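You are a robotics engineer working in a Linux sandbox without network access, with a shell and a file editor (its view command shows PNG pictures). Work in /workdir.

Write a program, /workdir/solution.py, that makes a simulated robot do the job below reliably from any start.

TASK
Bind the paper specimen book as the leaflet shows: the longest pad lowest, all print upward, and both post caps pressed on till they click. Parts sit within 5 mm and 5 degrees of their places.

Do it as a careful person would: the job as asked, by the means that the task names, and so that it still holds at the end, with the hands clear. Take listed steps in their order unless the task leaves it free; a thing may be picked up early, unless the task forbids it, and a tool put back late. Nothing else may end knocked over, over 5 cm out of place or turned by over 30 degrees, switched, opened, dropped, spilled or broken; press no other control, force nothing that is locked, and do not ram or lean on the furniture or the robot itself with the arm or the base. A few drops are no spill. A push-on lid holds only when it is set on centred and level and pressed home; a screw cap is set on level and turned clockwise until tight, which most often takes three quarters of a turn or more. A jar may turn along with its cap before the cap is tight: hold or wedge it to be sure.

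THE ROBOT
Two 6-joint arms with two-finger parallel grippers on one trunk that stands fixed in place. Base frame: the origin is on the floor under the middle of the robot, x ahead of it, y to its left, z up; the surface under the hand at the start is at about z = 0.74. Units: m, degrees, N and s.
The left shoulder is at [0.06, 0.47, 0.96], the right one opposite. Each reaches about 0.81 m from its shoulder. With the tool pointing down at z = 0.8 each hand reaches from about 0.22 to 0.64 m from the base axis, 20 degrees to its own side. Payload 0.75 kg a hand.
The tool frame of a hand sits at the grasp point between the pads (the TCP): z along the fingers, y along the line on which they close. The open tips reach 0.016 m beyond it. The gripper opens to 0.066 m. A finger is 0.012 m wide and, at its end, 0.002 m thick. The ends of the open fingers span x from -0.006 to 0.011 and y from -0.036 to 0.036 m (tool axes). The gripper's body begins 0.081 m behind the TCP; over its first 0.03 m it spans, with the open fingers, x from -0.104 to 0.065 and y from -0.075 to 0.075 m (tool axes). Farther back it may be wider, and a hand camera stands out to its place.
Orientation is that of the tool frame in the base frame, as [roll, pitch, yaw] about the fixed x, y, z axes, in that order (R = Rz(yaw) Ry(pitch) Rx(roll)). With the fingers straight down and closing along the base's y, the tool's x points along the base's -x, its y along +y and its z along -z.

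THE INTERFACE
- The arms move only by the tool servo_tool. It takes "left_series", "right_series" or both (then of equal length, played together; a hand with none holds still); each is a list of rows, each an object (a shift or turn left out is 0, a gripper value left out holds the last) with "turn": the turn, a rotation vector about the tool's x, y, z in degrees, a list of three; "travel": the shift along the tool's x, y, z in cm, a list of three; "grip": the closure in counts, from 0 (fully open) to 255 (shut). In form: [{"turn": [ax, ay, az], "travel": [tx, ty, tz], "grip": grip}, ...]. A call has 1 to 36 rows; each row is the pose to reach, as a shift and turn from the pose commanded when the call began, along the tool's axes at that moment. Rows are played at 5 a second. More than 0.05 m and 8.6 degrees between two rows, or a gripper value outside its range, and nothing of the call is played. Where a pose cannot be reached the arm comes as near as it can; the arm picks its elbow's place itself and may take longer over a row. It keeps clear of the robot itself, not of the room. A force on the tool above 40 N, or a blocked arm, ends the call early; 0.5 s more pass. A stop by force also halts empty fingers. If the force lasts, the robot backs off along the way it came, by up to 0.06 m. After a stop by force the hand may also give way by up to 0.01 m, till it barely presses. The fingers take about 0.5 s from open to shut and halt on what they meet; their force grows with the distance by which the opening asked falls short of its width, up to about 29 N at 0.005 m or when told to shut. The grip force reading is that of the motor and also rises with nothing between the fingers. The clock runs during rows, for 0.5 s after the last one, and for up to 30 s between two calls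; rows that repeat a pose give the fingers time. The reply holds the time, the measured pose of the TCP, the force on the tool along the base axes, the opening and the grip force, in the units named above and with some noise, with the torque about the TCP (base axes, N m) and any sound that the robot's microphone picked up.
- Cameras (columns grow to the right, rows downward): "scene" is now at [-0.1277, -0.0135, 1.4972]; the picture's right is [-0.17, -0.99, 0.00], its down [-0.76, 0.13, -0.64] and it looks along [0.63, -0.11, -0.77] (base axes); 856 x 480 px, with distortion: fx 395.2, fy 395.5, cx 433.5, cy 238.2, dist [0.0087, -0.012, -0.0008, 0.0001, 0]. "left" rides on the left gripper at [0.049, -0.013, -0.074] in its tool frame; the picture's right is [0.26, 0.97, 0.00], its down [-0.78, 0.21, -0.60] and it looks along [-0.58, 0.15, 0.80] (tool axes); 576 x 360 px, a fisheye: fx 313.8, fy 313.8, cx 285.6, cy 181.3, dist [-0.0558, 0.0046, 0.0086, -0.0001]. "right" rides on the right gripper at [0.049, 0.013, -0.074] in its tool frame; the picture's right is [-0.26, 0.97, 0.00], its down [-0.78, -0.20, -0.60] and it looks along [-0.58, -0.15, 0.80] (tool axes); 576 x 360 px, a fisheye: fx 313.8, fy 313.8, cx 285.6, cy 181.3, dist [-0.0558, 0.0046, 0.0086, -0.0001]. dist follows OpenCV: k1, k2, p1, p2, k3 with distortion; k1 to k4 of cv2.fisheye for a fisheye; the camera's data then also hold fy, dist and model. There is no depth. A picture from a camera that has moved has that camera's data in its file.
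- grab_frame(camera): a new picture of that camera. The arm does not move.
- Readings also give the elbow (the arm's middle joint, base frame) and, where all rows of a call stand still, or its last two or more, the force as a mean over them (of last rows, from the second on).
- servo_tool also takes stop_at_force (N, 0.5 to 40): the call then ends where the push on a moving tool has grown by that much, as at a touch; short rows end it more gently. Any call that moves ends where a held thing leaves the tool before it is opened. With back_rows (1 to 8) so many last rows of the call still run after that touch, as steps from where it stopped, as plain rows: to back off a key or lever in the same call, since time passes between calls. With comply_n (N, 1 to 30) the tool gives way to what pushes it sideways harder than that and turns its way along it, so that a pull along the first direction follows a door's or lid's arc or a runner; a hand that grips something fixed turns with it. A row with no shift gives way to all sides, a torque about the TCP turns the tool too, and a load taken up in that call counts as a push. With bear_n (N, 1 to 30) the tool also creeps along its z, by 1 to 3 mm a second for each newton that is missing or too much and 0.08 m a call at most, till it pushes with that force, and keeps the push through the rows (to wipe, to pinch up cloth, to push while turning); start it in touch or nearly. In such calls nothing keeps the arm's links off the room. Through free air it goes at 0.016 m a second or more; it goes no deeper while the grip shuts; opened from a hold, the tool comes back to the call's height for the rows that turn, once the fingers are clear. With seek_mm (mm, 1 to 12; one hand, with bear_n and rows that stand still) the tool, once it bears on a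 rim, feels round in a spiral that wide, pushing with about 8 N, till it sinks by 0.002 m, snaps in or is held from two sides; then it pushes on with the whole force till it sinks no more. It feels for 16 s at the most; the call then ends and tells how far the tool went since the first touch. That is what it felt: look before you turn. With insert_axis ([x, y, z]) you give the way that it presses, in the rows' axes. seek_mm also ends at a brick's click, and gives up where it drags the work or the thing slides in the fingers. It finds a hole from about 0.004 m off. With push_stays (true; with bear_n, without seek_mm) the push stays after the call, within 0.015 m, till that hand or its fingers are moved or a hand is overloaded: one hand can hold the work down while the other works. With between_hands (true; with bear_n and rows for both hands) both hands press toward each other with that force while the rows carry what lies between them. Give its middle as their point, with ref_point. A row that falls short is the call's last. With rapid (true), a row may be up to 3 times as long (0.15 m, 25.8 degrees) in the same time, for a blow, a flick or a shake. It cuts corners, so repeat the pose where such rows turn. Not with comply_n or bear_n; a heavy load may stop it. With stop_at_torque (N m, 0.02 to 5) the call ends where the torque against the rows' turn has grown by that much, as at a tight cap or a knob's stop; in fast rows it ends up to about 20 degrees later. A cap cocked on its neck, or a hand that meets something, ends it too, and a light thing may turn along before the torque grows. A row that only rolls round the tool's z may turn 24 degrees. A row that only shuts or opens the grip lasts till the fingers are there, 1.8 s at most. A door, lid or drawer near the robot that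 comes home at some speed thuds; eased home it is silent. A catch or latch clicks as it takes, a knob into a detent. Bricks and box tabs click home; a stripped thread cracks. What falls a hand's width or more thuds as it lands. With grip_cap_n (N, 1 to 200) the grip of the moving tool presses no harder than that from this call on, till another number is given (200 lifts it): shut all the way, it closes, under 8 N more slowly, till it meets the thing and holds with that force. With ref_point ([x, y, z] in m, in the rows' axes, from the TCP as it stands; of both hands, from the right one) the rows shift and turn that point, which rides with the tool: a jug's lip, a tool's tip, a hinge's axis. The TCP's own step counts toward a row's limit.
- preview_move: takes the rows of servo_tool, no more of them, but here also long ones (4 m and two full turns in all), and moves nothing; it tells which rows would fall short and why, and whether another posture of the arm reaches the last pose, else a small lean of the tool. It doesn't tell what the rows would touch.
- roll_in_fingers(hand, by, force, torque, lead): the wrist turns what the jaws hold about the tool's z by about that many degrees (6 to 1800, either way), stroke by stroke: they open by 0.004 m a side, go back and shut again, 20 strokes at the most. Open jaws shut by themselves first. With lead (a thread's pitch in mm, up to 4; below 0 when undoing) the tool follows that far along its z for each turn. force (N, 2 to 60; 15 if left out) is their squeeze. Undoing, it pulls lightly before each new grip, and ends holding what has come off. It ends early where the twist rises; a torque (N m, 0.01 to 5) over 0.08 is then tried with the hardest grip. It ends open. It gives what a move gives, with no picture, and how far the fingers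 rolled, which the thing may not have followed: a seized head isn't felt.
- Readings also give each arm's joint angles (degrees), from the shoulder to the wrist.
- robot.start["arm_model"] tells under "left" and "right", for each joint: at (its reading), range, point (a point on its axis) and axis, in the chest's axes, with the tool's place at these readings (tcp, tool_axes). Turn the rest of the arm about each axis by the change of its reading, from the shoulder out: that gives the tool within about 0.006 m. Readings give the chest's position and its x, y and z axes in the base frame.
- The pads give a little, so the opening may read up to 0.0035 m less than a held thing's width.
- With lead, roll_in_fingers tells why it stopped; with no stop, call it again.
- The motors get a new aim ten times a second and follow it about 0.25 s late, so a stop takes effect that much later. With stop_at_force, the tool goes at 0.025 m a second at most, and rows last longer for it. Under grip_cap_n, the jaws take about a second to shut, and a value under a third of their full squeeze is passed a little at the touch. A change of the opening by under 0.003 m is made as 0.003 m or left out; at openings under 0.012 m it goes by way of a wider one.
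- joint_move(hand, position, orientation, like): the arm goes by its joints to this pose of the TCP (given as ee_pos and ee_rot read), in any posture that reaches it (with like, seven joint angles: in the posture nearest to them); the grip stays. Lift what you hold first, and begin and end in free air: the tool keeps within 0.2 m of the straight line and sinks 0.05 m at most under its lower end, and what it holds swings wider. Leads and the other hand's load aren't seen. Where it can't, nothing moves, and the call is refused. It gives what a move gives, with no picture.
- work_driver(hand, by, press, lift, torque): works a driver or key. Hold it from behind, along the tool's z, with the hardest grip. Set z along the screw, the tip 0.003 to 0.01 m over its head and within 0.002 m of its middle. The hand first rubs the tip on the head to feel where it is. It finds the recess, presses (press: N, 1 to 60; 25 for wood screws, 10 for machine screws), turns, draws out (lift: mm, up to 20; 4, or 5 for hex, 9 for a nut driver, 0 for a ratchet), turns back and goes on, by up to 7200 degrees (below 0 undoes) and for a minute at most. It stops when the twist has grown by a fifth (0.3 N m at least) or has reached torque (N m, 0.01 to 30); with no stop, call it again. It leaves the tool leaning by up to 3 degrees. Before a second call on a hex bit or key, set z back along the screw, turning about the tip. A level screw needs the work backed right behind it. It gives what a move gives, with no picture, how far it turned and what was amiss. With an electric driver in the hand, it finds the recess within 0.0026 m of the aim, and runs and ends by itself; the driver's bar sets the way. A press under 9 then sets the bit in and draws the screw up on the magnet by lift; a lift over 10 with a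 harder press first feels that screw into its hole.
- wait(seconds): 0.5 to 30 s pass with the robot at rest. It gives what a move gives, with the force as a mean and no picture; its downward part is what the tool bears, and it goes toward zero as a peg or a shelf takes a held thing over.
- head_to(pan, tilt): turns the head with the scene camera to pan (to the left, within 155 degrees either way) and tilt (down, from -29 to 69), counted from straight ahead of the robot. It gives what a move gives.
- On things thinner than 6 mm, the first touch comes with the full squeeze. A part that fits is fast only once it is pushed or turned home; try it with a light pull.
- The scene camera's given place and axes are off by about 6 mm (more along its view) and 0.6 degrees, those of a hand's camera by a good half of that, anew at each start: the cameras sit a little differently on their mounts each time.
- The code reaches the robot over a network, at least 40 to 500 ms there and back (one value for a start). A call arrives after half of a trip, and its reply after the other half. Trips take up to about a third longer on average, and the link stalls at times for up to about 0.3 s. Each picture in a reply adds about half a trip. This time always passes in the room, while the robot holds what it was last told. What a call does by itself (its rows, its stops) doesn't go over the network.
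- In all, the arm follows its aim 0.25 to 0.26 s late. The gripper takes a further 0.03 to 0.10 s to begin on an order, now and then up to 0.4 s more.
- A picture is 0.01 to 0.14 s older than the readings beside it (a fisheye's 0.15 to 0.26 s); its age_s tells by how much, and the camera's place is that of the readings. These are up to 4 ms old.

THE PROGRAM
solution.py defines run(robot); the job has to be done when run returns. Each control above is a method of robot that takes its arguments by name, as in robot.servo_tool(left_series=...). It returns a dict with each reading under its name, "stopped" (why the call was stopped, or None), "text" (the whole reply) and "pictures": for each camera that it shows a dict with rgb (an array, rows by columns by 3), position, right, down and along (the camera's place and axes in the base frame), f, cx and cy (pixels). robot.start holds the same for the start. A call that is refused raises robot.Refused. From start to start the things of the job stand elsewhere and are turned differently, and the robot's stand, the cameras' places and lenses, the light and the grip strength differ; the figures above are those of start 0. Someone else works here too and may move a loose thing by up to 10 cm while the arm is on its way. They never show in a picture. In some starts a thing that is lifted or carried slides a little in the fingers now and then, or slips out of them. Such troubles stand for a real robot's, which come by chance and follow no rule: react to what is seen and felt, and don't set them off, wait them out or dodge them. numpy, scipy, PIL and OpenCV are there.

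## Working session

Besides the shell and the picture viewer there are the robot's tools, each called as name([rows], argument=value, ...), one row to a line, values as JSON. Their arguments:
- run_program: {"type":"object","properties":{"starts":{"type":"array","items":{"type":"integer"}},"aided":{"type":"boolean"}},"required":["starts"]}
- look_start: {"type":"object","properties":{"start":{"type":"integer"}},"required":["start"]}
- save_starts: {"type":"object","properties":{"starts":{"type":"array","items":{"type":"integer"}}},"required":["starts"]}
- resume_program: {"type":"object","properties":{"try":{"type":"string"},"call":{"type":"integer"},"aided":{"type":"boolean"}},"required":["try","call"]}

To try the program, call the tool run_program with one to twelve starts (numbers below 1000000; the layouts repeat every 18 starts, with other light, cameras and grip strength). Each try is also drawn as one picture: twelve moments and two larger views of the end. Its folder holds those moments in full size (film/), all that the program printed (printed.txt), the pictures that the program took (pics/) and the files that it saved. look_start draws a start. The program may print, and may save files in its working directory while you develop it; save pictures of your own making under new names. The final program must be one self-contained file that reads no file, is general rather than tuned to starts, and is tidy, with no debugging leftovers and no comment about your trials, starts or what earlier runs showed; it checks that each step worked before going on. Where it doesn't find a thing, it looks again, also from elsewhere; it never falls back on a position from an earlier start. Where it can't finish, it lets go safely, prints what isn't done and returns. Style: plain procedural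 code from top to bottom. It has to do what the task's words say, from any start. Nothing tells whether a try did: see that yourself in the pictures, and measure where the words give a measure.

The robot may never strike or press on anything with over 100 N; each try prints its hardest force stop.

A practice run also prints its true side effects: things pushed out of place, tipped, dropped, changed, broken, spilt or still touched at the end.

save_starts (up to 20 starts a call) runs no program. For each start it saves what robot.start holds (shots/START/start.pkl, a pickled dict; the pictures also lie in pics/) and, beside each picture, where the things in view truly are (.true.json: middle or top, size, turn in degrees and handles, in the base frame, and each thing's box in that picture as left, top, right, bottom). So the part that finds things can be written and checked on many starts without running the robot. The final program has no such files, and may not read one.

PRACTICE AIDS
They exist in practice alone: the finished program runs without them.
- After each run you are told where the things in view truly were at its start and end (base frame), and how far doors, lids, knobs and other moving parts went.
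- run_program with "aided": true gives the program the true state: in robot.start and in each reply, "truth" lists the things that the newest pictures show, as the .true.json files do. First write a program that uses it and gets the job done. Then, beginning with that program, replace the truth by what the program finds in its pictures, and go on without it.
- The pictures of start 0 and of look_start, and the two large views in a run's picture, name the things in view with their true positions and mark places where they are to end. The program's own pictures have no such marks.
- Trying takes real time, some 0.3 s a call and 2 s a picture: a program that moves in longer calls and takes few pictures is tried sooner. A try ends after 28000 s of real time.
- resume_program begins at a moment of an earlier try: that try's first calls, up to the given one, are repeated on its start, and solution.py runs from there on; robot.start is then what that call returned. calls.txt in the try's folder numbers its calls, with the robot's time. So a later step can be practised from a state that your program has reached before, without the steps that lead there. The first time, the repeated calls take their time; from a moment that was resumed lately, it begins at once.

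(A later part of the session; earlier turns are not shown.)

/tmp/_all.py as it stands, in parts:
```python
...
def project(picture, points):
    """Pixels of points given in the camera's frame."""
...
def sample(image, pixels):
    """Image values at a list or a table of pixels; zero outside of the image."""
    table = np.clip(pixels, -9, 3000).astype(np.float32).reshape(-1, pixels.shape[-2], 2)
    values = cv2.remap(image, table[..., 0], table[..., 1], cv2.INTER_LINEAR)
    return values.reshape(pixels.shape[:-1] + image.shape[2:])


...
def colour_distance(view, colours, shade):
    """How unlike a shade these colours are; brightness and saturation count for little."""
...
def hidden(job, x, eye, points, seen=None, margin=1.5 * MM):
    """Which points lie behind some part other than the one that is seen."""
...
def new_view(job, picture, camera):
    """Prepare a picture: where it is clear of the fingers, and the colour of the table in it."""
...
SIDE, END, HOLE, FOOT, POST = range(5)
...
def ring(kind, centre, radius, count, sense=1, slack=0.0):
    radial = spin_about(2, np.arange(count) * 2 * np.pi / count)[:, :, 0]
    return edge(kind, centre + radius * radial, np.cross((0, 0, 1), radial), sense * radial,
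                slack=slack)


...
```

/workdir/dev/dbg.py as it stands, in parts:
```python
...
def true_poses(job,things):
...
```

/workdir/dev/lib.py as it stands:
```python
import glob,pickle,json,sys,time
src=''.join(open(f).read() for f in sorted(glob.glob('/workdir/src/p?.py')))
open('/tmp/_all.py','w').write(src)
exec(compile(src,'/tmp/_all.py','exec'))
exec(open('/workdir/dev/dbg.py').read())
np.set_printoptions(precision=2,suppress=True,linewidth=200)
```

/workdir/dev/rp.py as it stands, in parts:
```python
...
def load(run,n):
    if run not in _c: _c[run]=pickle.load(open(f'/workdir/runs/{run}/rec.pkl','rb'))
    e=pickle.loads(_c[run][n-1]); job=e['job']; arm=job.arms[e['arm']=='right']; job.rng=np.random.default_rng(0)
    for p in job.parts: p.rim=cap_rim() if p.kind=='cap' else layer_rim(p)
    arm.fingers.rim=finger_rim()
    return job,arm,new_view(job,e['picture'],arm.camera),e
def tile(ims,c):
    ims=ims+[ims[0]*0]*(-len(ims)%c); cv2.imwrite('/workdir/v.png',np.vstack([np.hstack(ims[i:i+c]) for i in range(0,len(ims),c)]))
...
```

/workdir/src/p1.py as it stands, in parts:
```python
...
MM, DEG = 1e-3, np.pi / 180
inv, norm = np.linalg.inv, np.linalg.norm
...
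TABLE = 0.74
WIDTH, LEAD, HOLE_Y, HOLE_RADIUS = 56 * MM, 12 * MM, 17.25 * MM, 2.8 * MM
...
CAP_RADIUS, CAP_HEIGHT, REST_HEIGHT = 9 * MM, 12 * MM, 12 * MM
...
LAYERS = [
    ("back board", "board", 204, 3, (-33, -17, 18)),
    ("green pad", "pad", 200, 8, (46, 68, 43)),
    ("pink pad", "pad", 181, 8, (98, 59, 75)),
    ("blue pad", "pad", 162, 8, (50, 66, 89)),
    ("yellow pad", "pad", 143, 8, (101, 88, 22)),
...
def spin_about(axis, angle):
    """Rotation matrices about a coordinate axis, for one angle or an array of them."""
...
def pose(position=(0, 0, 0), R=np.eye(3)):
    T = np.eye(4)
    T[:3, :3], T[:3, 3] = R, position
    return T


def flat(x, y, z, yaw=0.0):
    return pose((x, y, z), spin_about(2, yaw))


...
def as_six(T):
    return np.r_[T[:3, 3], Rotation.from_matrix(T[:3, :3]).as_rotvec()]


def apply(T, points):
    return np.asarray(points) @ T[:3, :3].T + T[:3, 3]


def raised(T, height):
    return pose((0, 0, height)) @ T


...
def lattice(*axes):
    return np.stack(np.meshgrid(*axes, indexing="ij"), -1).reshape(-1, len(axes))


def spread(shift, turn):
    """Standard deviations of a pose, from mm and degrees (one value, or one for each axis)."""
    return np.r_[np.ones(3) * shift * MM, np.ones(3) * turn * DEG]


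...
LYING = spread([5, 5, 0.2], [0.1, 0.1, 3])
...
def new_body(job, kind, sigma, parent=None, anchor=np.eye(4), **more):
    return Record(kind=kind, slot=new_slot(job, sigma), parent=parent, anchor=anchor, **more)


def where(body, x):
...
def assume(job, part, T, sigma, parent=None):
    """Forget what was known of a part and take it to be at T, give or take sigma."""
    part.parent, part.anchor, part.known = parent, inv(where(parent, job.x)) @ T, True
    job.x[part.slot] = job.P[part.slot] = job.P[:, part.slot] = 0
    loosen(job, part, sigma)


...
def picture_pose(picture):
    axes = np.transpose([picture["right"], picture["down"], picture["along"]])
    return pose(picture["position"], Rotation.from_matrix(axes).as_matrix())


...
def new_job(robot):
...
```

View /workdir/v.png

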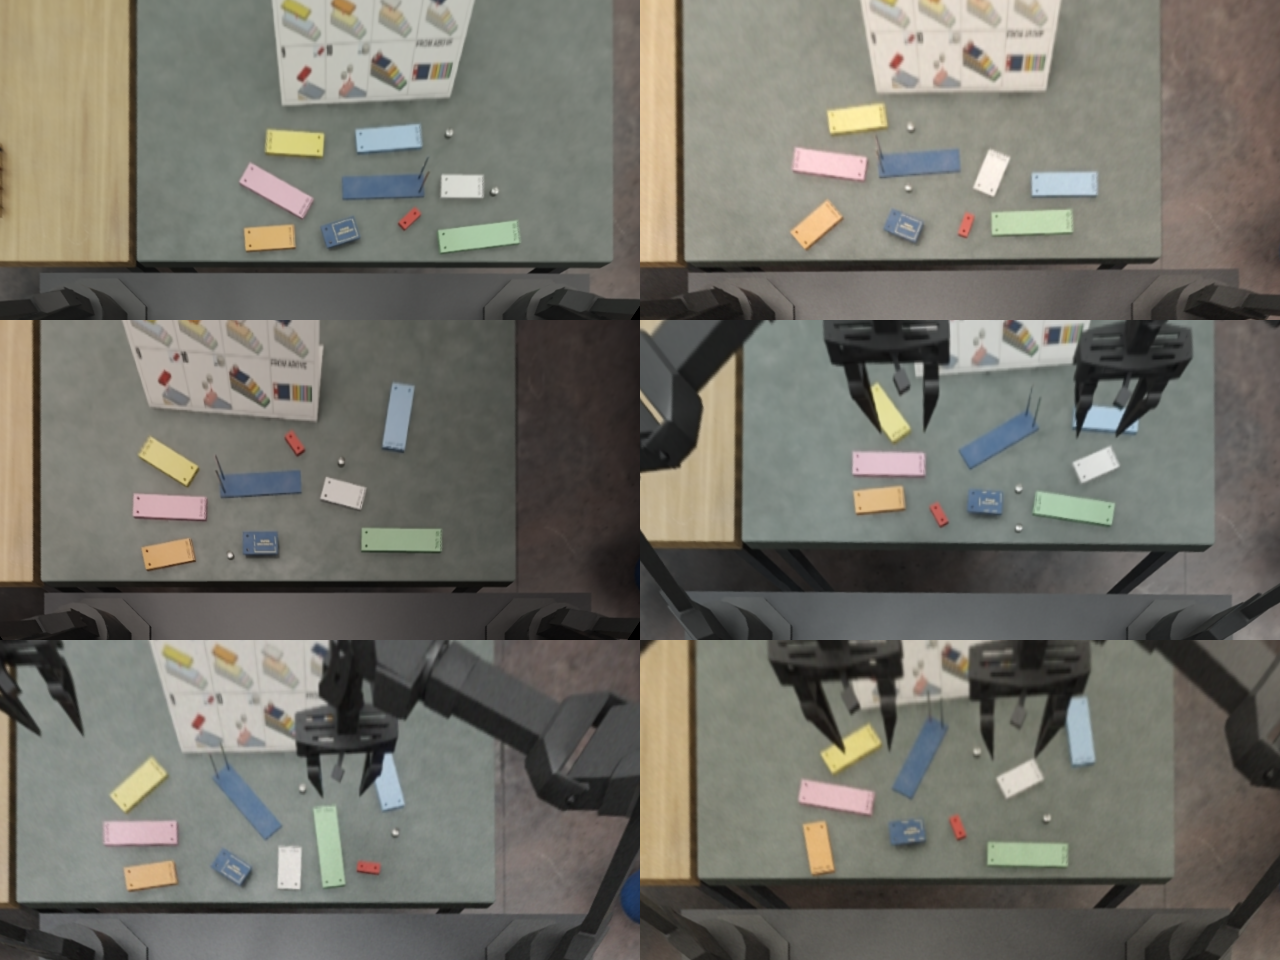

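```bash
cd /workdir; cat runs/011_start36/log.txt | tail -22; python - <<'E'
exec(open('/workdir/dev/lib.py').read())
st=pickle.load(open('shots/0/start.pkl','rb')); job=new_job(Record(start=st))
for a in job.arms:
    print(a.name,a.q/DEG,st[a.name+'_joint angles'] if a.name+'_joint angles' in st else [k for k in st])
    m=st['arm_model'][a.name]; print([ (j['at'],j['range']) for j in (m['joints'] if 'joints' in m else [])] or m)
E
grep -n "TOL" runs/00[89]_start18/log.txt runs/010_start18/log.txt | cut -c1-120 | head -30
```

```text
 [-0.1 -0.1 -0.1 -0.1 -0.1 -0.1 -0.1 -0.1 -0.1 -0.1 -0.1 -0.1 -0.1 -0.1]
 [ 0.   0.   0.   0.   0.   0.   0.   0.   0.   0.   0.   0.   0.   0. ]]
  mv 11 err [-0.2   0.08 -0.09  0.14  0.18 -0.32] mm [-0.4  1.1  0.2] F [2.7, 0.9, 4.4]
4 [0.2] descent 1.22 [-0.1 -0.3  0.1] [-0.01  0.92 -0.02 -0.05  0.11  0.02]
  mv 11 err [ 0.17  0.01  0.05 -0.1  -0.01  0.28] mm [ 0.8 -0.7  0.3] F [3.6, 0.9, 3.8]
4 [0.5, 0.3] descent 1.15 [-1.1 -0.8  0. ] [ 0.    0.86  0.01 -0.03  0.35 -0.07]
  mv 11 err [-0.04 -0.17  0.11 -0.14 -0.11  0.09] mm [-0.4  0.6 -0.8] F [0.2, -0.9, 3.7]
4 [1.6, 1.2, 0.9, 0.9, 0.8, 0.6, 0.8, 0.8, 0.8, 1.5, 0.3] descent 1.16 [-0.2 -0.2  0.1] [-0.02  0.87 -0.01  0.04  0.09 -0.04]
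  mv 11 err [ 0.04  0.09 -0.07  0.14  0.14  0.12] mm [ 0.6 -0.5  0.4] F [2.8, 0.2, 4.0]
4 [1.4, 0.3] descent 0.92 [-0.1 -0.6 -0.1] [-0.02  0.69  0.04 -0.1   0.05 -0.06]
  mv 11 err [-0.1   0.04 -0.16  0.07  0.2  -0.29] mm [-0.5  0.4 -0.4] F [-2.2, -2.0, 2.5]
4 [2.3, 0.7, 0.7, 0.7, 1.3, 1.3, 0.8, 0.8, 0.8, 0.8, 1.2, 0.3] descent 0.91 [ 0.8 -0.2  0.6] [-0.05  0.68 -0.13 -0.06  0.09 -0.11]
  mv 11 err [ 0.04  0.1   0.02  0.   -0.13 -0.  ] mm [ 0.1 -0.3  0.9] F [0.7, 0.0, 4.0]
2 [0.9, 0.3] descent 0.81 [0.  0.4 0.2] [ 0.03  0.61 -0.04  0.04  0.01 -0.09]
  mv 11 err [-0.04 -0.17  0.09 -0.07 -0.   -0.04] mm [-0.1  0.5 -0.9] F [-2.8, -1.6, 1.7]
2 [1.1, 0.5, 0.5, 0.5, 0.5, 0.2] descent 1.11 [-0.6 -0.5  0.3] [-0.02  0.83 -0.06  0.    0.31 -0.11]
  mv 11 err [ 0.02  0.04  0.09  0.17 -0.11 -0.12] mm [ 0.6 -0.4  0.7] F [2.9, 0.6, 3.8]
2 [1.5, 0.3] descent 1.0 [-0.5 -0.4 -0.3] [ 0.01  0.75  0.08 -0.03  0.03 -0.07]
  mv 11 err [ 0.24 -0.07  0.15 -0.13 -0.24  0.18] mm [ 0.7 -1.3  0.1] F [0.7, -0.2, 3.8]
2 [0.9, 0.2] descent 0.99 [ 0.   0.1 -0.1] [ 0.01  0.75  0.02  0.   -0.05 -0.09]
  mv 11 err [-0.05  0.11 -0.3   0.1   0.49  0.05] mm [ 0.   0.1 -0.4] F [-0.3, -0.1, 3.8]
2 [1.0, 0.3] descent 1.0 [-0.5  0.1 -0.3] [ 0.01  0.75  0.07  0.07 -0.01 -0.12]
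left [-55.23  43.84  50.33  -0.01  86.69 -55.12] [55.2, 32.6, 0.0, 61.6, 0.0, 86.7, 55.1]
{'at': [55.22, 32.58, 0.0, 61.64, 0.02, 86.65, 55.07], 'range': [[-175.0, 175.0], [-104.0, 70.0], [0.0, 0.0], [2.0, 178.0], [-175.0, 175.0], [-105.0, 126.0], [-175.0, 175.0]], 'point': [[0.06, 0.47, -0.048], [0.06, 0.47, 0.0], [0.06, 0.47, 0.0], [0.1808, 0.2961, 0.2207], [0.2946, 0.1323, 0.206], [0.3514, 0.0504, 0.1987], [0.3505, 0.0517, 0.0939]], 'axis': [[0.0, 0.0, -1.0], [0.8213, 0.5705, 0.0], [0.0, 0.0, 0.0], [0.8213, 0.5705, 0.0], [-0.5689, 0.8191, 0.0736], [0.8213, 0.5705, -0.0004], [0.009, -0.0123, 0.9999]], 'slides': [False, False, False, False, False, False, False], 'tcp': [0.3497, 0.0528, -0.0011], 'tool_axes': [[-1.0, 0.0018, 0.0083], [0.0019, 0.9999, 0.0122], [-0.0082, 0.0123, -0.9999]]}
right [16.35 20.96 78.36 -0.09 81.44 16.36] [16.4, 9.8, 0.0, 89.6, -0.1, 81.4, 16.3]
{'at': [16.37, 9.77, 0.0, 89.6, -0.11, 81.43, 16.3], 'range': [[-175.0, 175.0], [-104.0, 70.0], [0.0, 0.0], [2.0, 178.0], [-175.0, 175.0], [-105.0, 126.0], [-175.0, 175.0]], 'point': [[0.06, -0.47, -0.0481], [0.06, -0.47, 0.0], [0.06, -0.47, 0.0], [0.1651, -0.4391, 0.2855], [0.3545, -0.3835, 0.253], [0.4491, -0.3557, 0.2367], [0.4478, -0.3563, 0.132]], 'axis': [[0.0, 0.0, 1.0], [-0.2818, 0.9595, 0.0], [0.0, 0.0, 0.0], [-0.2818, 0.9595, 0.0], [0.9467, 0.278, -0.1628], [-0.2821, 0.9594, -0.0019], [-0.0128, -0.0058, -0.9999]], 'slides': [False, False, False, False, False, False, False], 'tcp': [0.4467, -0.3569, 0.037], 'tool_axes': [[-0.9999, -0.0006, 0.012], [-0.0007, 1.0, -0.0058], [-0.012, -0.0058, -0.9999]]}
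runs/008_start18/log.txt:85:TOL 1 0 [ 0.23 -1.58 74.46 -0.12  0.11  0.22]
runs/008_start18/log.txt:87:TOL   -> [ 1.78  0.79 58.31  0.18  0.01 -0.19] 0.0, 1.0, 0.0], [0.0, 0.0, 1.0]] head pan, ti
runs/008_start18/log.txt:100:TOL 1.5 0 [ 1.5   0.82 73.32  0.13 -0.09 -0.07]
runs/008_start18/log.txt:102:TOL   -> [ 1.94  0.16 57.65  0.2  -0.02 -0.07] 0.0, 1.0, 0.0], [0.0, 0.0, 1.0]] head pan, t
runs/008_start18/log.txt:113:TOL 2 0 [ 2.38  0.39 72.77  0.03 -0.17  0.09]
runs/008_start18/log.txt:115:TOL   -> [ 3.82 -0.73 66.93 -0.46 -0.34 -0.46] 0.0001], [-0.0003, 0.0001, 1.0]] head pan, t
runs/008_start18/log.txt:123:TOL 2.5 0 [ 2.7  -0.01 74.21  0.04  0.03 -0.09]
runs/008_start18/log.txt:125:TOL   -> [ 3.54 -0.63 66.66 -0.45 -0.13 -0.55]  1.0, 0.0], [-0.0004, 0.0, 1.0]] head pan, t
runs/008_start18/log.txt:136:TOL 3.5 0 [ 3.43  1.25 74.    0.22 -0.07  0.05]
runs/008_start18/log.txt:138:TOL   -> [ 5.27 -2.58 66.15 -0.57 -0.46 -0.21]  1.0, 0.0], [-0.0003, 0.0, 1.0]] head pan, t
runs/008_start18/log.txt:150:TOL 0 1.5 [ 0.63  1.07 74.   -0.15  0.06 -0.13]
runs/008_start18/log.txt:152:TOL   -> [ 2.29  0.7  63.18 -0.38 -0.41  0.39]  1.0, 0.0], [-0.0002, 0.0, 1.0]] head pan, t
runs/008_start18/log.txt:165:TOL 0 2 [ 0.58  2.86 73.54 -0.11 -0.1  -0.01]
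runs/008_start18/log.txt:167:TOL   -> [ 0.6   1.94 62.07  0.06 -0.26  0.12] 0.0001], [-0.0002, 0.0001, 1.0]] head pan, t
runs/008_start18/log.txt:177:TOL 0 2.5 [-1.82  1.73 73.42  0.02 -0.06 -0.17]
runs/008_start18/log.txt:179:TOL   -> [-0.03  2.19 62.42 -0.1  -0.01 -0.14]  1.0, 0.0], [-0.0001, 0.0, 1.0]] head pan, t
runs/010_start18/log.txt:34:TOL 1 0 [ 0.21 -0.75 72.73] -> [ 1.32 -2.3  68.04] ([0.436, -0.169, 0.775], 92.0)
runs/010_start18/log.txt:45:TOL -1.5 0 [-0.32  0.85 72.33] -> [ 1.14 -1.06 66.93] ([0.437, -0.168, 0.775], 92.0)
runs/010_start18/log.txt:51:TOL 2 0 [ 1.6   0.08 72.65] -> [ 1.95  0.37 66.89] ([0.437, -0.168, 0.775], 92.0)
runs/010_start18/log.txt:58:TOL -2 0 [-2.39 -0.61 72.83] -> [-1.63 -0.63 61.69] ([0.437, -0.168, 0.775], 92.0)
runs/010_start18/log.txt:66:TOL 2.5 0 [ 2.61 -0.39 73.13] -> [ 3.9  -1.87 66.03] ([0.438, -0.168, 0.775], 91.0)
runs/010_start18/log.txt:77:TOL -3 0 [-4.03 -0.   73.29] -> [-2.76  1.01 61.54] ([0.438, -0.168, 0.775], 91.0)
runs/010_start18/log.txt:83:TOL 0 1.5 [ 0.22  1.82 72.53] -> [ 0.98  1.84 65.23] ([0.438, -0.17, 0.775], 89.0)
runs/010_start18/log.txt:91:TOL 0 -2 [ 0.22 -2.44 73.16] -> [ 2.68 -3.76 65.33] ([0.437, -0.17, 0.775], 89.0)
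runs/010_start18/log.txt:97:TOL 0 2.5 [-0.68  2.7  73.22] -> [ 0.19  1.42 61.37] ([0.437, -0.171, 0.775], 89.0)
runs/010_start18/log.txt:105:TOL 0 -3 [-0.42 -2.77 73.44] -> [ 1.81 -4.17 65.93] ([0.437, -0.171, 0.775], 87.0)
```

```bash
cd /workdir; cat > src/p3.py <<'E'
# ---------------------------------------------------------------- surveying the table

CELL, MAP_CORNER, MAP_SHAPE = 2.5 * MM, np.array([0.0, -0.8]), (360, 640)
MAP = MAP_CORNER + CELL * np.moveaxis(np.indices(MAP_SHAPE), 0, -1)
STAND_FRONT, STAND_TOP = 0.175, 0.855
LEAFLET_WIDTH, LEAFLET_HEIGHT, LEAFLET_SLOPE = 0.42, 0.265, 2.0


def on_map(grid, points):
    cell = np.clip((points[..., :2] - MAP_CORNER) / CELL + 0.5, 0, np.array(MAP_SHAPE) - 1)
    return grid[cell[..., 0].astype(int), cell[..., 1].astype(int)]


def lying(plans, height=TABLE):
    """Poses from an array of (x, y, yaw)."""
    poses = np.zeros(plans.shape[:-1] + (4, 4))
    poses[..., :3, :3] = spin_about(2, plans[..., 2])
    poses[..., :2, 3], poses[..., 2:, 3] = plans[..., :2], (height, 1)
    return poses


def outline(low, high, count=12):
    """Points round a rectangle."""
    xs, ys = np.linspace(low[0], high[0], count), np.linspace(low[1], high[1], count // 2)
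    return np.r_[lattice(xs, [low[1], high[1]], [0]), lattice([low[0], high[0]], ys, [0])]


def footprint(part, margin, counts=(12, 5)):
    return lattice(np.linspace(part.low[0] - margin, part.high[0] + margin, counts[0]),
                   np.linspace(part.low[1] - margin, part.high[1] + margin, counts[1]), [0])


def sort_colours(view):
    """Mark in a view the bare table, what is bright, and each layer's colour."""
    distances = {layer[0]: colour_distance(view, view.rgb, layer[4]) for layer in LAYERS}
    table = colour_distance(view, view.rgb, (0, 0, 0))
    nearest = np.minimum(table, np.min(list(distances.values()), 0))
    view.bare = (table <= nearest) & (table < 14)
    view.marks = {name: (d < np.minimum(table, 26)) & (d < nearest + 6)
                  for name, d in distances.items()}
    lighter = view.rgb - view.table
    view.bright = (lighter.min(2) > 18) & (np.ptp(lighter, axis=2) < 35)


def from_above(job, view, height, *images):
    """Lay these images out on the map, as if all that they show were at this height."""
    eye = where(view.camera, job.x)
    pixels = project(view.picture, apply(inv(eye), np.dstack([MAP, np.full(MAP_SHAPE, height)])))
    over_stand = eye[0, 3] + (MAP[..., 0] - eye[0, 3]) * (eye[2, 3] - STAND_TOP) / (
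        eye[2, 3] - height)
    shown = (MAP[..., 0] > STAND_FRONT) & ((over_stand > STAND_FRONT) | (eye[0, 3] > STAND_FRONT))
    return [sample(image * view.clear, pixels) * shown for image in images]


def best_place(rng, own, bare, seeds, yaws, inside, outside):
    """Where a shape fits best, with its own colour inside and bare table outside."""
    if not len(seeds):
        return None, 0.0
    gain_inside, gain_outside = own - bare, 0.5 * bare - own
    seeds = rng.permutation(seeds)[:300]
    plans = np.c_[np.repeat(seeds, len(yaws), 0), np.tile(yaws, len(seeds))]
    for scale in (1, 0.6, 0.3, 0.15, 0):
        poses = lying(plans)
        score = (on_map(gain_inside, apply(poses, inside)).mean(1)
                 + on_map(gain_outside, apply(poses, outside)).mean(1))
        best = np.argsort(-score)[:8]
        leaders = plans[best]
        plans = np.repeat(leaders, 60, 0) + scale * rng.normal(0, (0.008, 0.008, 0.07), (480, 3))
        plans[::60] = leaders
    return leaders[0], score[best[0]]


def leaflet_heights(job, points):
    local = apply(inv(job.leaflet), points)
    rise = np.clip(local[..., 0] * LEAFLET_SLOPE, 0, LEAFLET_HEIGHT)
    return TABLE + rise * (np.abs(local[..., 1]) < LEAFLET_WIDTH / 2 + 0.01)


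def locate_leaflet(job, view):
    """The pose of the middle of the leaflet's foot, with x pointing behind it."""
    own, bare = from_above(job, view, TABLE, view.bright, view.bare)
    seeds = MAP[(own > 0.5) & (np.roll(bare, 4, 0) > 0.5) & (MAP[..., 0] > 0.5)]
    across = np.linspace(-0.5, 0.5, 40) * (LEAFLET_WIDTH - 0.01)
    outside = np.r_[lattice([-0.004, -0.012], across, [0]),
                    lattice([0.005, 0.01], np.array([-0.53, 0.53]) * LEAFLET_WIDTH, [0])]
    plan, score = best_place(job.rng, own, bare, seeds, np.arange(-30, 31, 3) * DEG,
                             lattice([0.004, 0.012, 0.02], across, [0]), outside)
    return lying(plan) if score > 0.8 else None


def end_likeness(view, eye, part, T):
    """How much the picture looks as if the part's holes, or its posts, were at this end."""
    grey = view.rgb.mean(2)
    detail = np.abs(grey - cv2.medianBlur(np.uint8(grey), 2 * int(
        8 * MM * view.picture["f"] / norm(eye[:3, 3] - T[:3, 3])) + 3))

    def seen(*axes):
        return sample(detail, project(view.picture, apply(inv(eye) @ T, lattice(*axes))))

    near = np.arange(-3, 3.1, 1.5) * MM
    if part.kind == "board":
        return max(seen([dx], [dy - HOLE_Y, dy + HOLE_Y], np.arange(10, 66, 4) * MM).mean()
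                   for dx in 2 * near for dy in 2 * near)
    holes = sum(seen(near, near + sign * HOLE_Y, [part.high[2]]).max() for sign in (-1, 1))
    return holes / 2 - 2 * seen(2 * near, 2 * near, [part.high[2]]).mean()


def locate(job, view, part):
    """A part's pose from its colour and shape in a view, or None."""
    level = where(part, job.x)[2, 3] if part.bound else TABLE + part.rests_on
    mark = view.bright if part.kind == "cap" else view.marks[part.name]
    own, bare = from_above(job, view, level + part.high[2], mark, view.bare)
    eye = where(view.camera, job.x)
    seeds = MAP[own > 0.5]
    seeds = np.c_[seeds, np.full(len(seeds), TABLE)]
    if not part.bound:
        seeds = seeds[leaflet_heights(job, raised(np.eye(4), 0)[:3, 3] + seeds) <= TABLE]
        seeds = seeds[~hidden(job, job.x, eye[:3, 3], seeds, part, 5 * MM)]
    half = (part.high - part.low) / 2
    if part.kind == "cap":
        inside = ring(SIDE, 0, 3 * MM, 8)["point"]
        outside, yaws = ring(SIDE, 0, 18 * MM, 24)["point"], [0]
    else:
        inside = np.r_[outline(3 * MM - half, half - 3 * MM), outline(-half / 2, half / 2, 8)]
        outside, yaws = outline(-half - 4 * MM, half + 4 * MM), np.arange(0, 180, 10) * DEG
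    plan, score = best_place(job.rng, own, bare, seeds[:, :2], yaws, inside, outside)
    part.score = score
    if score < 0.85:
        return None
    middle = pose((-(part.low[0] + part.high[0]) / 2, 0, 0))
    ways = [lying(plan, level) @ flat(0, 0, 0, turn) @ middle for turn in (0, np.pi)]
    part.ends = [end_likeness(view, eye, part, T) for T in ways]
    return max(ways, key=lambda T: end_likeness(view, eye, part, T))


def bare_table(job, view):
    """The map of the table's top, from the largest stretch of its colour and what lies on it."""
    bare = np.uint8(from_above(job, view, TABLE, view.bare)[0] > 0.7)
    count, labels, sizes, _ = cv2.connectedComponentsWithStats(
        cv2.erode(bare, np.ones((3, 3))), connectivity=4)
    return labels == 1 + sizes[1:, cv2.CC_STAT_AREA].argmax()


E
python - <<'E'
import re
p='/workdir/src/p1.py'; s=open(p).read()
s=s.replace('''def apply(T, points):
    return np.asarray(points) @ T[:3, :3].T + T[:3, 3]
''','''def apply(T, points):
    """Move points by a pose, or a list of points by each of an array of poses."""
    if T.ndim == 2:
        return np.asarray(points) @ T[:3, :3].T + T[:3, 3]
    return points @ np.swapaxes(T[:, :3, :3], 1, 2) + T[:, None, :3, 3]
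''')
open(p,'w').write(s)
E
cat > dev/t5.py <<'E'
exec(open('/workdir/dev/lib.py').read())
def sc(s):
    if s<0:
        d=pickle.load(open(f'runs/005_start{-s%18}/log2.pkl','rb')); return d['start'],d['scenes'][0]['pictures']['scene'],d['scenes'][0]['truth']
    st=pickle.load(open(f'shots/{s}/start.pkl','rb')); return st,st['pictures']['scene'],json.load(open(f'shots/{s}/pics/000_scene.true.json'))['things']
ims=[]; show=list(map(int,sys.argv[2:]))
for s in eval(sys.argv[1]):
    st,pic,tr=sc(s); job=new_job(Record(start=st)); tp=true_poses(job,tr); t0=time.time()
    cam=new_body(job,'camera',spread(4,.4),None,picture_pose(pic)); view=new_view(job,pic,cam); sort_colours(view)
    job.leaflet=locate_leaflet(job,view); lf=[t for t in tr if 'leaflet' in t['name']]; out=''
    if job.leaflet is None: out+='NOLEAF '; job.leaflet=flat(.7,0,TABLE)
    elif lf: out+=str(np.round((inv(job.leaflet)@flat(*lf[0]['centre'][:2],TABLE,lf[0]['yaw']*DEG+np.pi/2))[:2,3]*1000))
    job.parts[7].rests_on=REST_HEIGHT
    for p in job.parts:
        T=locate(job,view,p)
        if T is None: out+=f' {p.name[:3]}:-({p.score:.2f})' if p.name in tp else ''; continue
        assume(job,p,T,LYING)
        c=[v for k,v in tp.items() if k==p.name or (p.kind=='cap' and 'cap' in k)]
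        if not c: out+=f' {p.name[:3]}:?{p.score:.2f}'; continue
        e=min([as_six(inv(v)@T) for v in c],key=lambda e:norm(e[:2]))/spread(1,1); y=abs(e[5]) if p.kind!='cap' else 0
        if p.kind=='bar': y=min(y,180-y)
        if norm(e[:2])>14 or y>5 or p.score<1.1 or (p.kind not in('cap','bar') and np.ptp(p.ends)<5): out+=f' {p.name[:3]}:{p.score:.2f},{norm(e[:2]):.0f}mm,{y:.0f}d,{np.ptp(p.ends):.0f}'
    print(s,f'{time.time()-t0:.1f}s',out)
    if s in show:
        im=np.uint8(np.dstack(from_above(job,view,.745,*np.moveaxis(view.rgb,2,0)[::-1]))); b=bare_table(job,view); im[b,1]=im[b,1]*1.3
        for p in job.parts:
            if p.known:
                for u in ((apply(where(p,job.x),np.r_[outline(p.low,p.high),[[0,0,0]]])[:,:2]-MAP_CORNER)/CELL).round().astype(int): im[u[0],u[1]]=(0,0,255)
        for u in ((apply(job.leaflet,lattice([0],np.linspace(-.21,.21,50),[0]))[:,:2]-MAP_CORNER)/CELL).round().astype(int): im[u[0],u[1]]=(0,0,255)
        ims.append(im[::-1,::-1][40:300])
if ims: cv2.imwrite('v.png',np.vstack([np.hstack(ims[i:i+2]) for i in range(0,len(ims),2)]))
E
python dev/t5.py "[-18,-7,-13]+list(range(36))" -18 -13 4 5 8 9
```

```text
-18 1.7s 
-7 2.0s  yel:1.08,3mm,4d,16
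-13 1.9s  fir:1.19,392mm,0d,0 sec:1.16,392mm,0d,0
0 1.6s [91. 10.] yel:-(0.52)
1 1.5s NOLEAF  blu:-(0.80) spi:1.06,7mm,12d,0 sec:1.19,70mm,0d,0
2 1.3s  blu:-(0.85) yel:0.95,126mm,179d,17
3 1.5s NOLEAF  pin:1.17,14mm,0d,55 blu:-(0.73) yel:0.89,19mm,2d,62 spi:1.10,7mm,14d,0 sec:1.15,279mm,0d,0
4 1.5s  bac:1.47,18mm,0d,19 gre:1.05,21mm,0d,13 pin:1.43,16mm,0d,67 blu:1.12,22mm,1d,16 yel:-(0.70) ora:1.31,17mm,0d,62 whi:1.28,20mm,1d,41 fro:1.26,18mm,4d,17 spi:1.16,18mm,1d,0 fir:1.36,18mm,0d,0 sec:1.47,20mm,0d,0
5 1.5s [77. 22.] gre:1.35,15mm,0d,27 blu:1.22,19mm,2d,24 yel:1.08,12mm,1d,11 ora:0.97,13mm,1d,3
6 1.5s  sec:1.20,160mm,0d,0
7 1.5s NOLEAF  yel:0.95,4mm,3d,14 sec:1.33,349mm,0d,0
8 1.5s  bac:1.45,28mm,0d,23 gre:1.41,32mm,1d,54 pin:1.34,22mm,0d,58 blu:1.32,35mm,0d,28 yel:1.02,141mm,179d,16 ora:1.27,21mm,0d,51 whi:1.47,34mm,0d,37 fro:1.25,29mm,0d,33 spi:0.98,25mm,3d,0 fir:1.50,25mm,0d,0 sec:1.50,34mm,0d,0
9 1.5s NOLEAF  blu:0.88,10mm,1d,13 sec:1.12,258mm,0d,0
10 1.6s NOLEAF  blu:1.06,11mm,1d,1 yel:0.96,9mm,2d,20 ora:0.97,12mm,2d,33
11 1.6s NOLEAF  blu:0.95,9mm,1d,25 yel:1.04,14mm,1d,23 sec:1.15,279mm,0d,0
12 1.6s [ 86. -14.] blu:-(0.80) yel:1.02,10mm,1d,41 ora:1.08,14mm,1d,65 fro:1.04,8mm,2d,49
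13 1.7s [ 94. -12.] sec:1.17,330mm,0d,0
14 1.6s  bac:1.45,15mm,0d,22 gre:1.26,15mm,0d,39 pin:1.39,17mm,1d,16 blu:1.42,14mm,0d,43 yel:1.22,20mm,0d,32 ora:0.97,13mm,2d,51 whi:-(0.83) fro:1.37,14mm,1d,22 spi:1.37,14mm,1d,0 fir:1.50,20mm,0d,0 sec:1.50,18mm,0d,0
15 1.6s  spi:1.15,12mm,13d,0 fir:1.50,14mm,0d,0
16 1.5s  blu:-(0.67) yel:0.90,10mm,5d,5 whi:0.99,11mm,0d,60
17 1.5s NOLEAF  blu:1.14,129mm,180d,1 yel:0.87,8mm,5d,7 fro:1.13,10mm,5d,6
18 1.6s [95. 10.] yel:0.93,114mm,180d,14
19 1.6s  blu:-(0.79) yel:1.03,5mm,3d,22 spi:1.11,4mm,11d,0
20 1.7s  blu:0.93,5mm,1d,8 yel:0.90,6mm,4d,22
21 1.8s  spi:1.30,15mm,6d,0
22 1.6s [77.  0.] bac:1.38,14mm,0d,15 pin:1.36,17mm,0d,41 blu:1.18,15mm,1d,14 yel:1.00,20mm,1d,29 fro:1.02,12mm,3d,14 spi:1.07,11mm,13d,0
23 1.7s [91. -3.] yel:1.02,8mm,1d,22
24 1.6s NOLEAF  pin:1.35,16mm,0d,63 blu:1.23,15mm,0d,91 yel:1.26,17mm,0d,44 spi:1.23,15mm,7d,0 sec:1.50,20mm,0d,0
25 1.8s NOLEAF  fro:1.06,5mm,4d,24 sec:1.10,86mm,0d,0
26 1.6s [87.  2.] pin:1.07,173mm,180d,5 yel:1.02,11mm,1d,20 sec:1.29,310mm,0d,0
27 1.6s [89.  1.]
28 1.6s NOLEAF  blu:-(0.78) yel:0.99,14mm,2d,26 ora:1.07,8mm,1d,44
29 1.6s NOLEAF  blu:1.03,6mm,1d,39 yel:0.91,11mm,3d,25 fro:1.09,4mm,1d,16
30 1.3s  bac:0.93,26mm,0d,2 gre:1.40,18mm,0d,31 pin:1.07,24mm,0d,21 blu:-(0.40) yel:-(0.81) ora:-(0.83) whi:0.99,70mm,179d,32 fro:1.10,20mm,1d,8 spi:1.09,21mm,1d,0 fir:1.50,19mm,0d,0
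31 1.4s  bac:1.18,18mm,1d,9 gre:1.37,16mm,0d,42 pin:1.05,22mm,0d,24 blu:-(0.78) yel:0.85,25mm,1d,19 ora:0.94,19mm,1d,27 whi:1.49,17mm,0d,38 fro:1.18,12mm,0d,2 spi:-(0.56) fir:1.50,15mm,0d,0 sec:1.11,406mm,0d,0
32 1.6s [ 91. -15.] ora:1.07,6mm,2d,38
33 1.6s NOLEAF  blu:0.90,9mm,1d,16 yel:1.17,19mm,0d,46 ora:0.99,13mm,1d,44 spi:1.15,9mm,13d,0 fir:1.18,382mm,0d,0
34 1.5s NOLEAF  blu:1.19,16mm,1d,22 yel:-(0.70) whi:-(0.82) spi:1.23,7mm,6d,0
35 1.6s  bac:1.42,24mm,0d,23 gre:1.39,20mm,1d,58 pin:1.36,27mm,2d,36 blu:-(0.36) yel:1.17,25mm,1d,27 ora:1.34,25mm,1d,45 whi:1.34,21mm,1d,44 fro:1.23,23mm,2d,34 spi:1.31,21mm,3d,0 fir:1.49,22mm,0d,0 sec:1.46,26mm,0d,0
```

View /workdir/v.png

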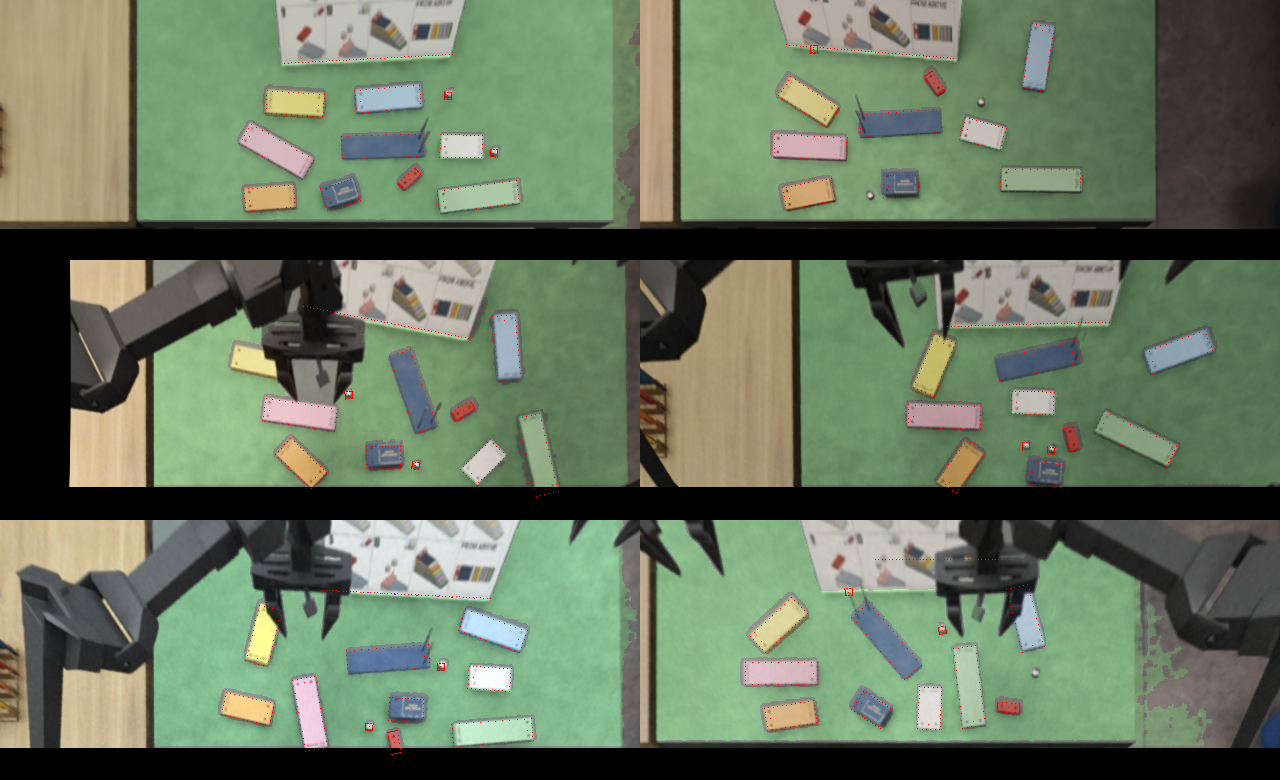

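```bash
cd /workdir; cat > dev/t6.py <<'E'
exec(open('/workdir/dev/t5.py').read().split('ims=[]')[0])
rows=[]
for s in [-18,-13,1,6,8,9,11,13,24,26,31,33]:
    st,pic,tr=sc(s); job=new_job(Record(start=st))
    cam=new_body(job,'camera',spread(4,.4),None,picture_pose(pic)); view=new_view(job,pic,cam); sort_colours(view)
    t=[t for t in tr if t['name']=='post cap'][0]; b=t['box']; u,v=(b[0]+b[2])//2,(b[1]+b[3])//2
    f=lambda im:cv2.resize(np.uint8(im[v-16:v+16,u-16:u+16]),None,fx=4,fy=4,interpolation=0)
    rows.append(np.vstack([f(pic['rgb'][...,::-1]),f(np.dstack([view.bare*0,view.bare*150,view.bright*255]))]))
hand=[]
for s in range(36):
    st=pickle.load(open(f'shots/{s}/start.pkl','rb')); job=new_job(Record(start=st))
    for arm in job.arms:
        for t in json.load(open(f'shots/{s}/pics/000_{arm.name}.true.json'))['things']:
            b=t['box']; u,v=(b[0]+b[2])//2,(b[1]+b[3])//2
            if t['name']=='post cap' and 40<u<530 and 40<v<320 and len(hand)<12 and b[2]-b[0]>14:
                pic=st['pictures'][arm.name]; view=new_view(job,pic,arm.camera); sort_colours(view)
                f=lambda im:cv2.resize(np.uint8(im[v-32:v+32,u-32:u+32]),None,fx=2,fy=2,interpolation=0)
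                hand.append(np.vstack([f(pic['rgb'][...,::-1]),f(np.dstack([view.bare*0,view.bare*150,view.bright*255]))]))
cv2.imwrite('v.png',np.vstack([np.hstack(rows),np.hstack(hand)]))
E
python dev/t6.py
```

```text
Traceback (most recent call last):
  File "/workdir/dev/t6.py", line 6, in <module>
    t=[t for t in tr if t['name']=='post cap'][0]; b=t['box']; u,v=(b[0]+b[2])//2,(b[1]+b[3])//2
                                                     ~^^^^^^^
KeyError: 'box'
```

View /workdir/v.png

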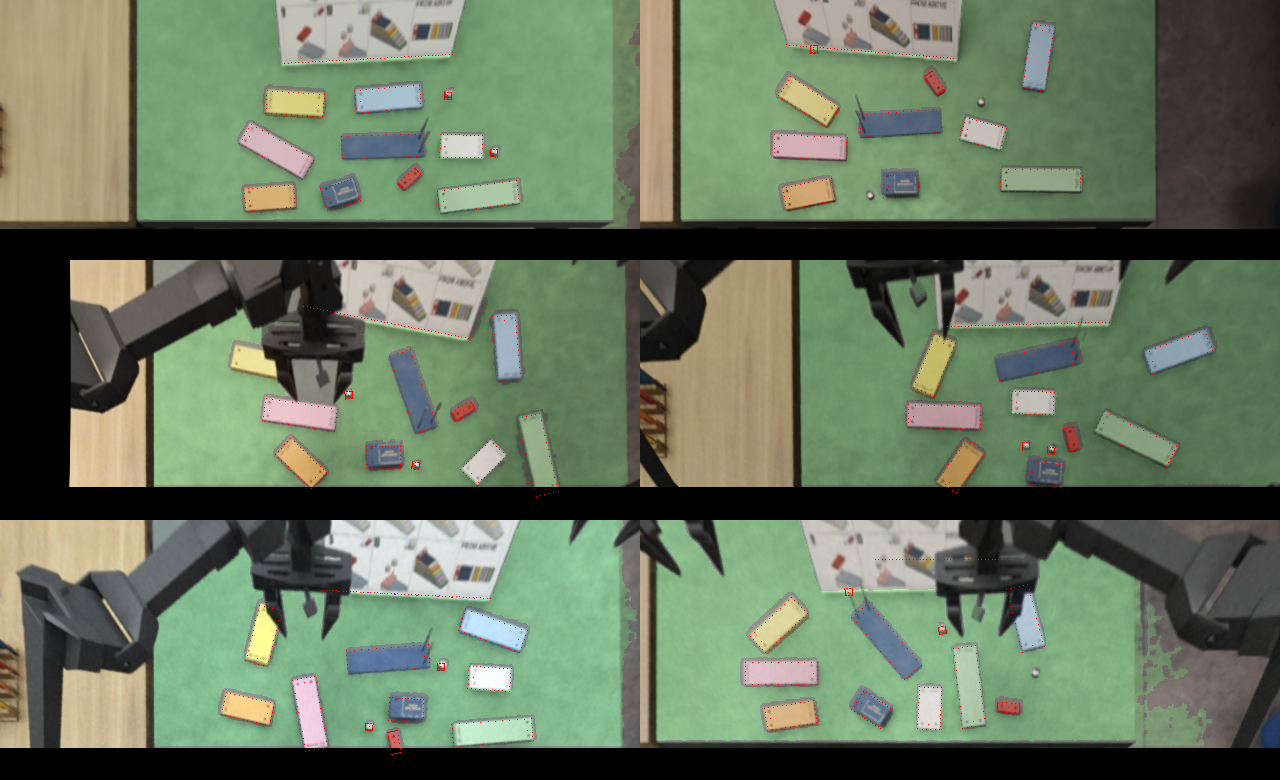

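```bash
cd /workdir; sed -i 's/for s in \[-18,-13,1,/for s in [0,7,1,/' dev/t6.py; python dev/t6.py
```

```text
Traceback (most recent call last):
  File "/workdir/dev/t6.py", line 6, in <module>
    t=[t for t in tr if t['name']=='post cap'][0]; b=t['box']; u,v=(b[0]+b[2])//2,(b[1]+b[3])//2
                                                     ~^^^^^^^
KeyError: 'box'
```

View /workdir/v.png

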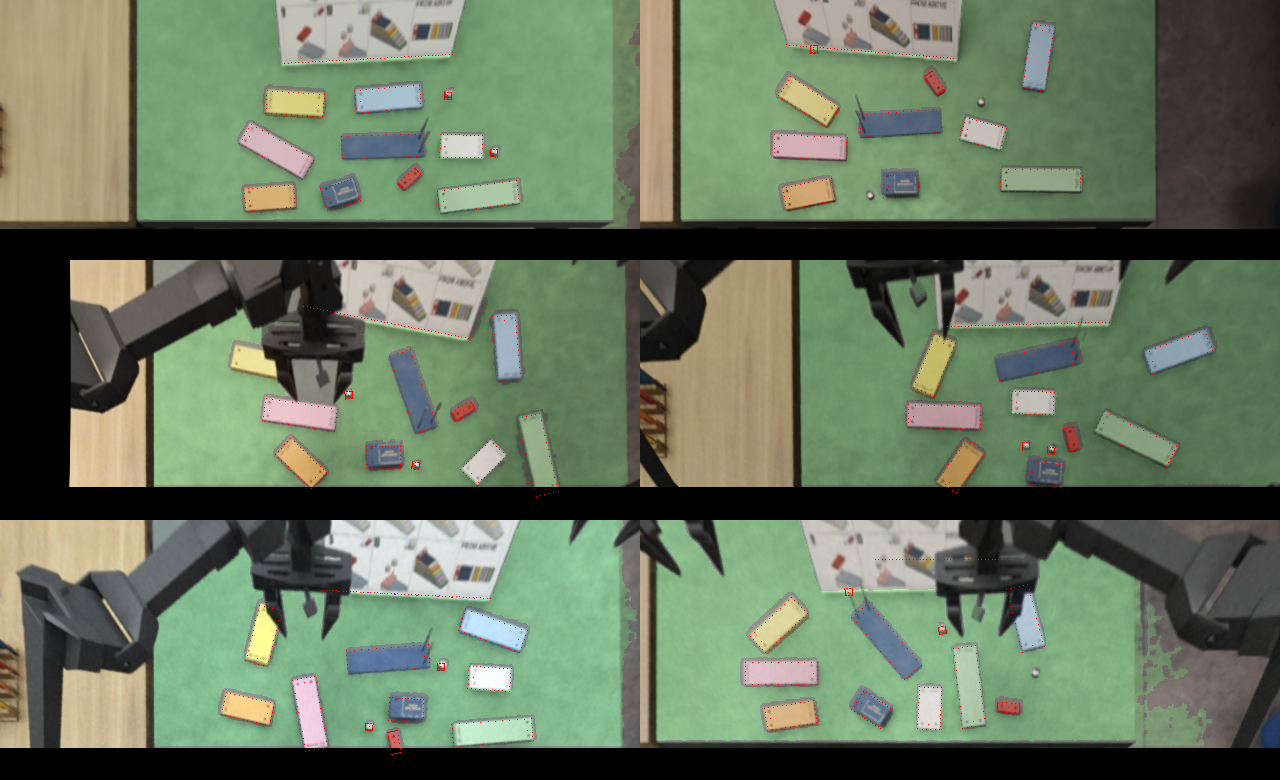

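```bash
cd /workdir; sed -i "s/if t\['name'\]=='post cap'\]\[0\]/if t['name']=='post cap' and 'box' in t][0]/; s/            b=t\['box'\]; u,v/            b=t.get('box',[0]*4); u,v/" dev/t6.py; python dev/t6.py && echo ok
```

```text
ok
```

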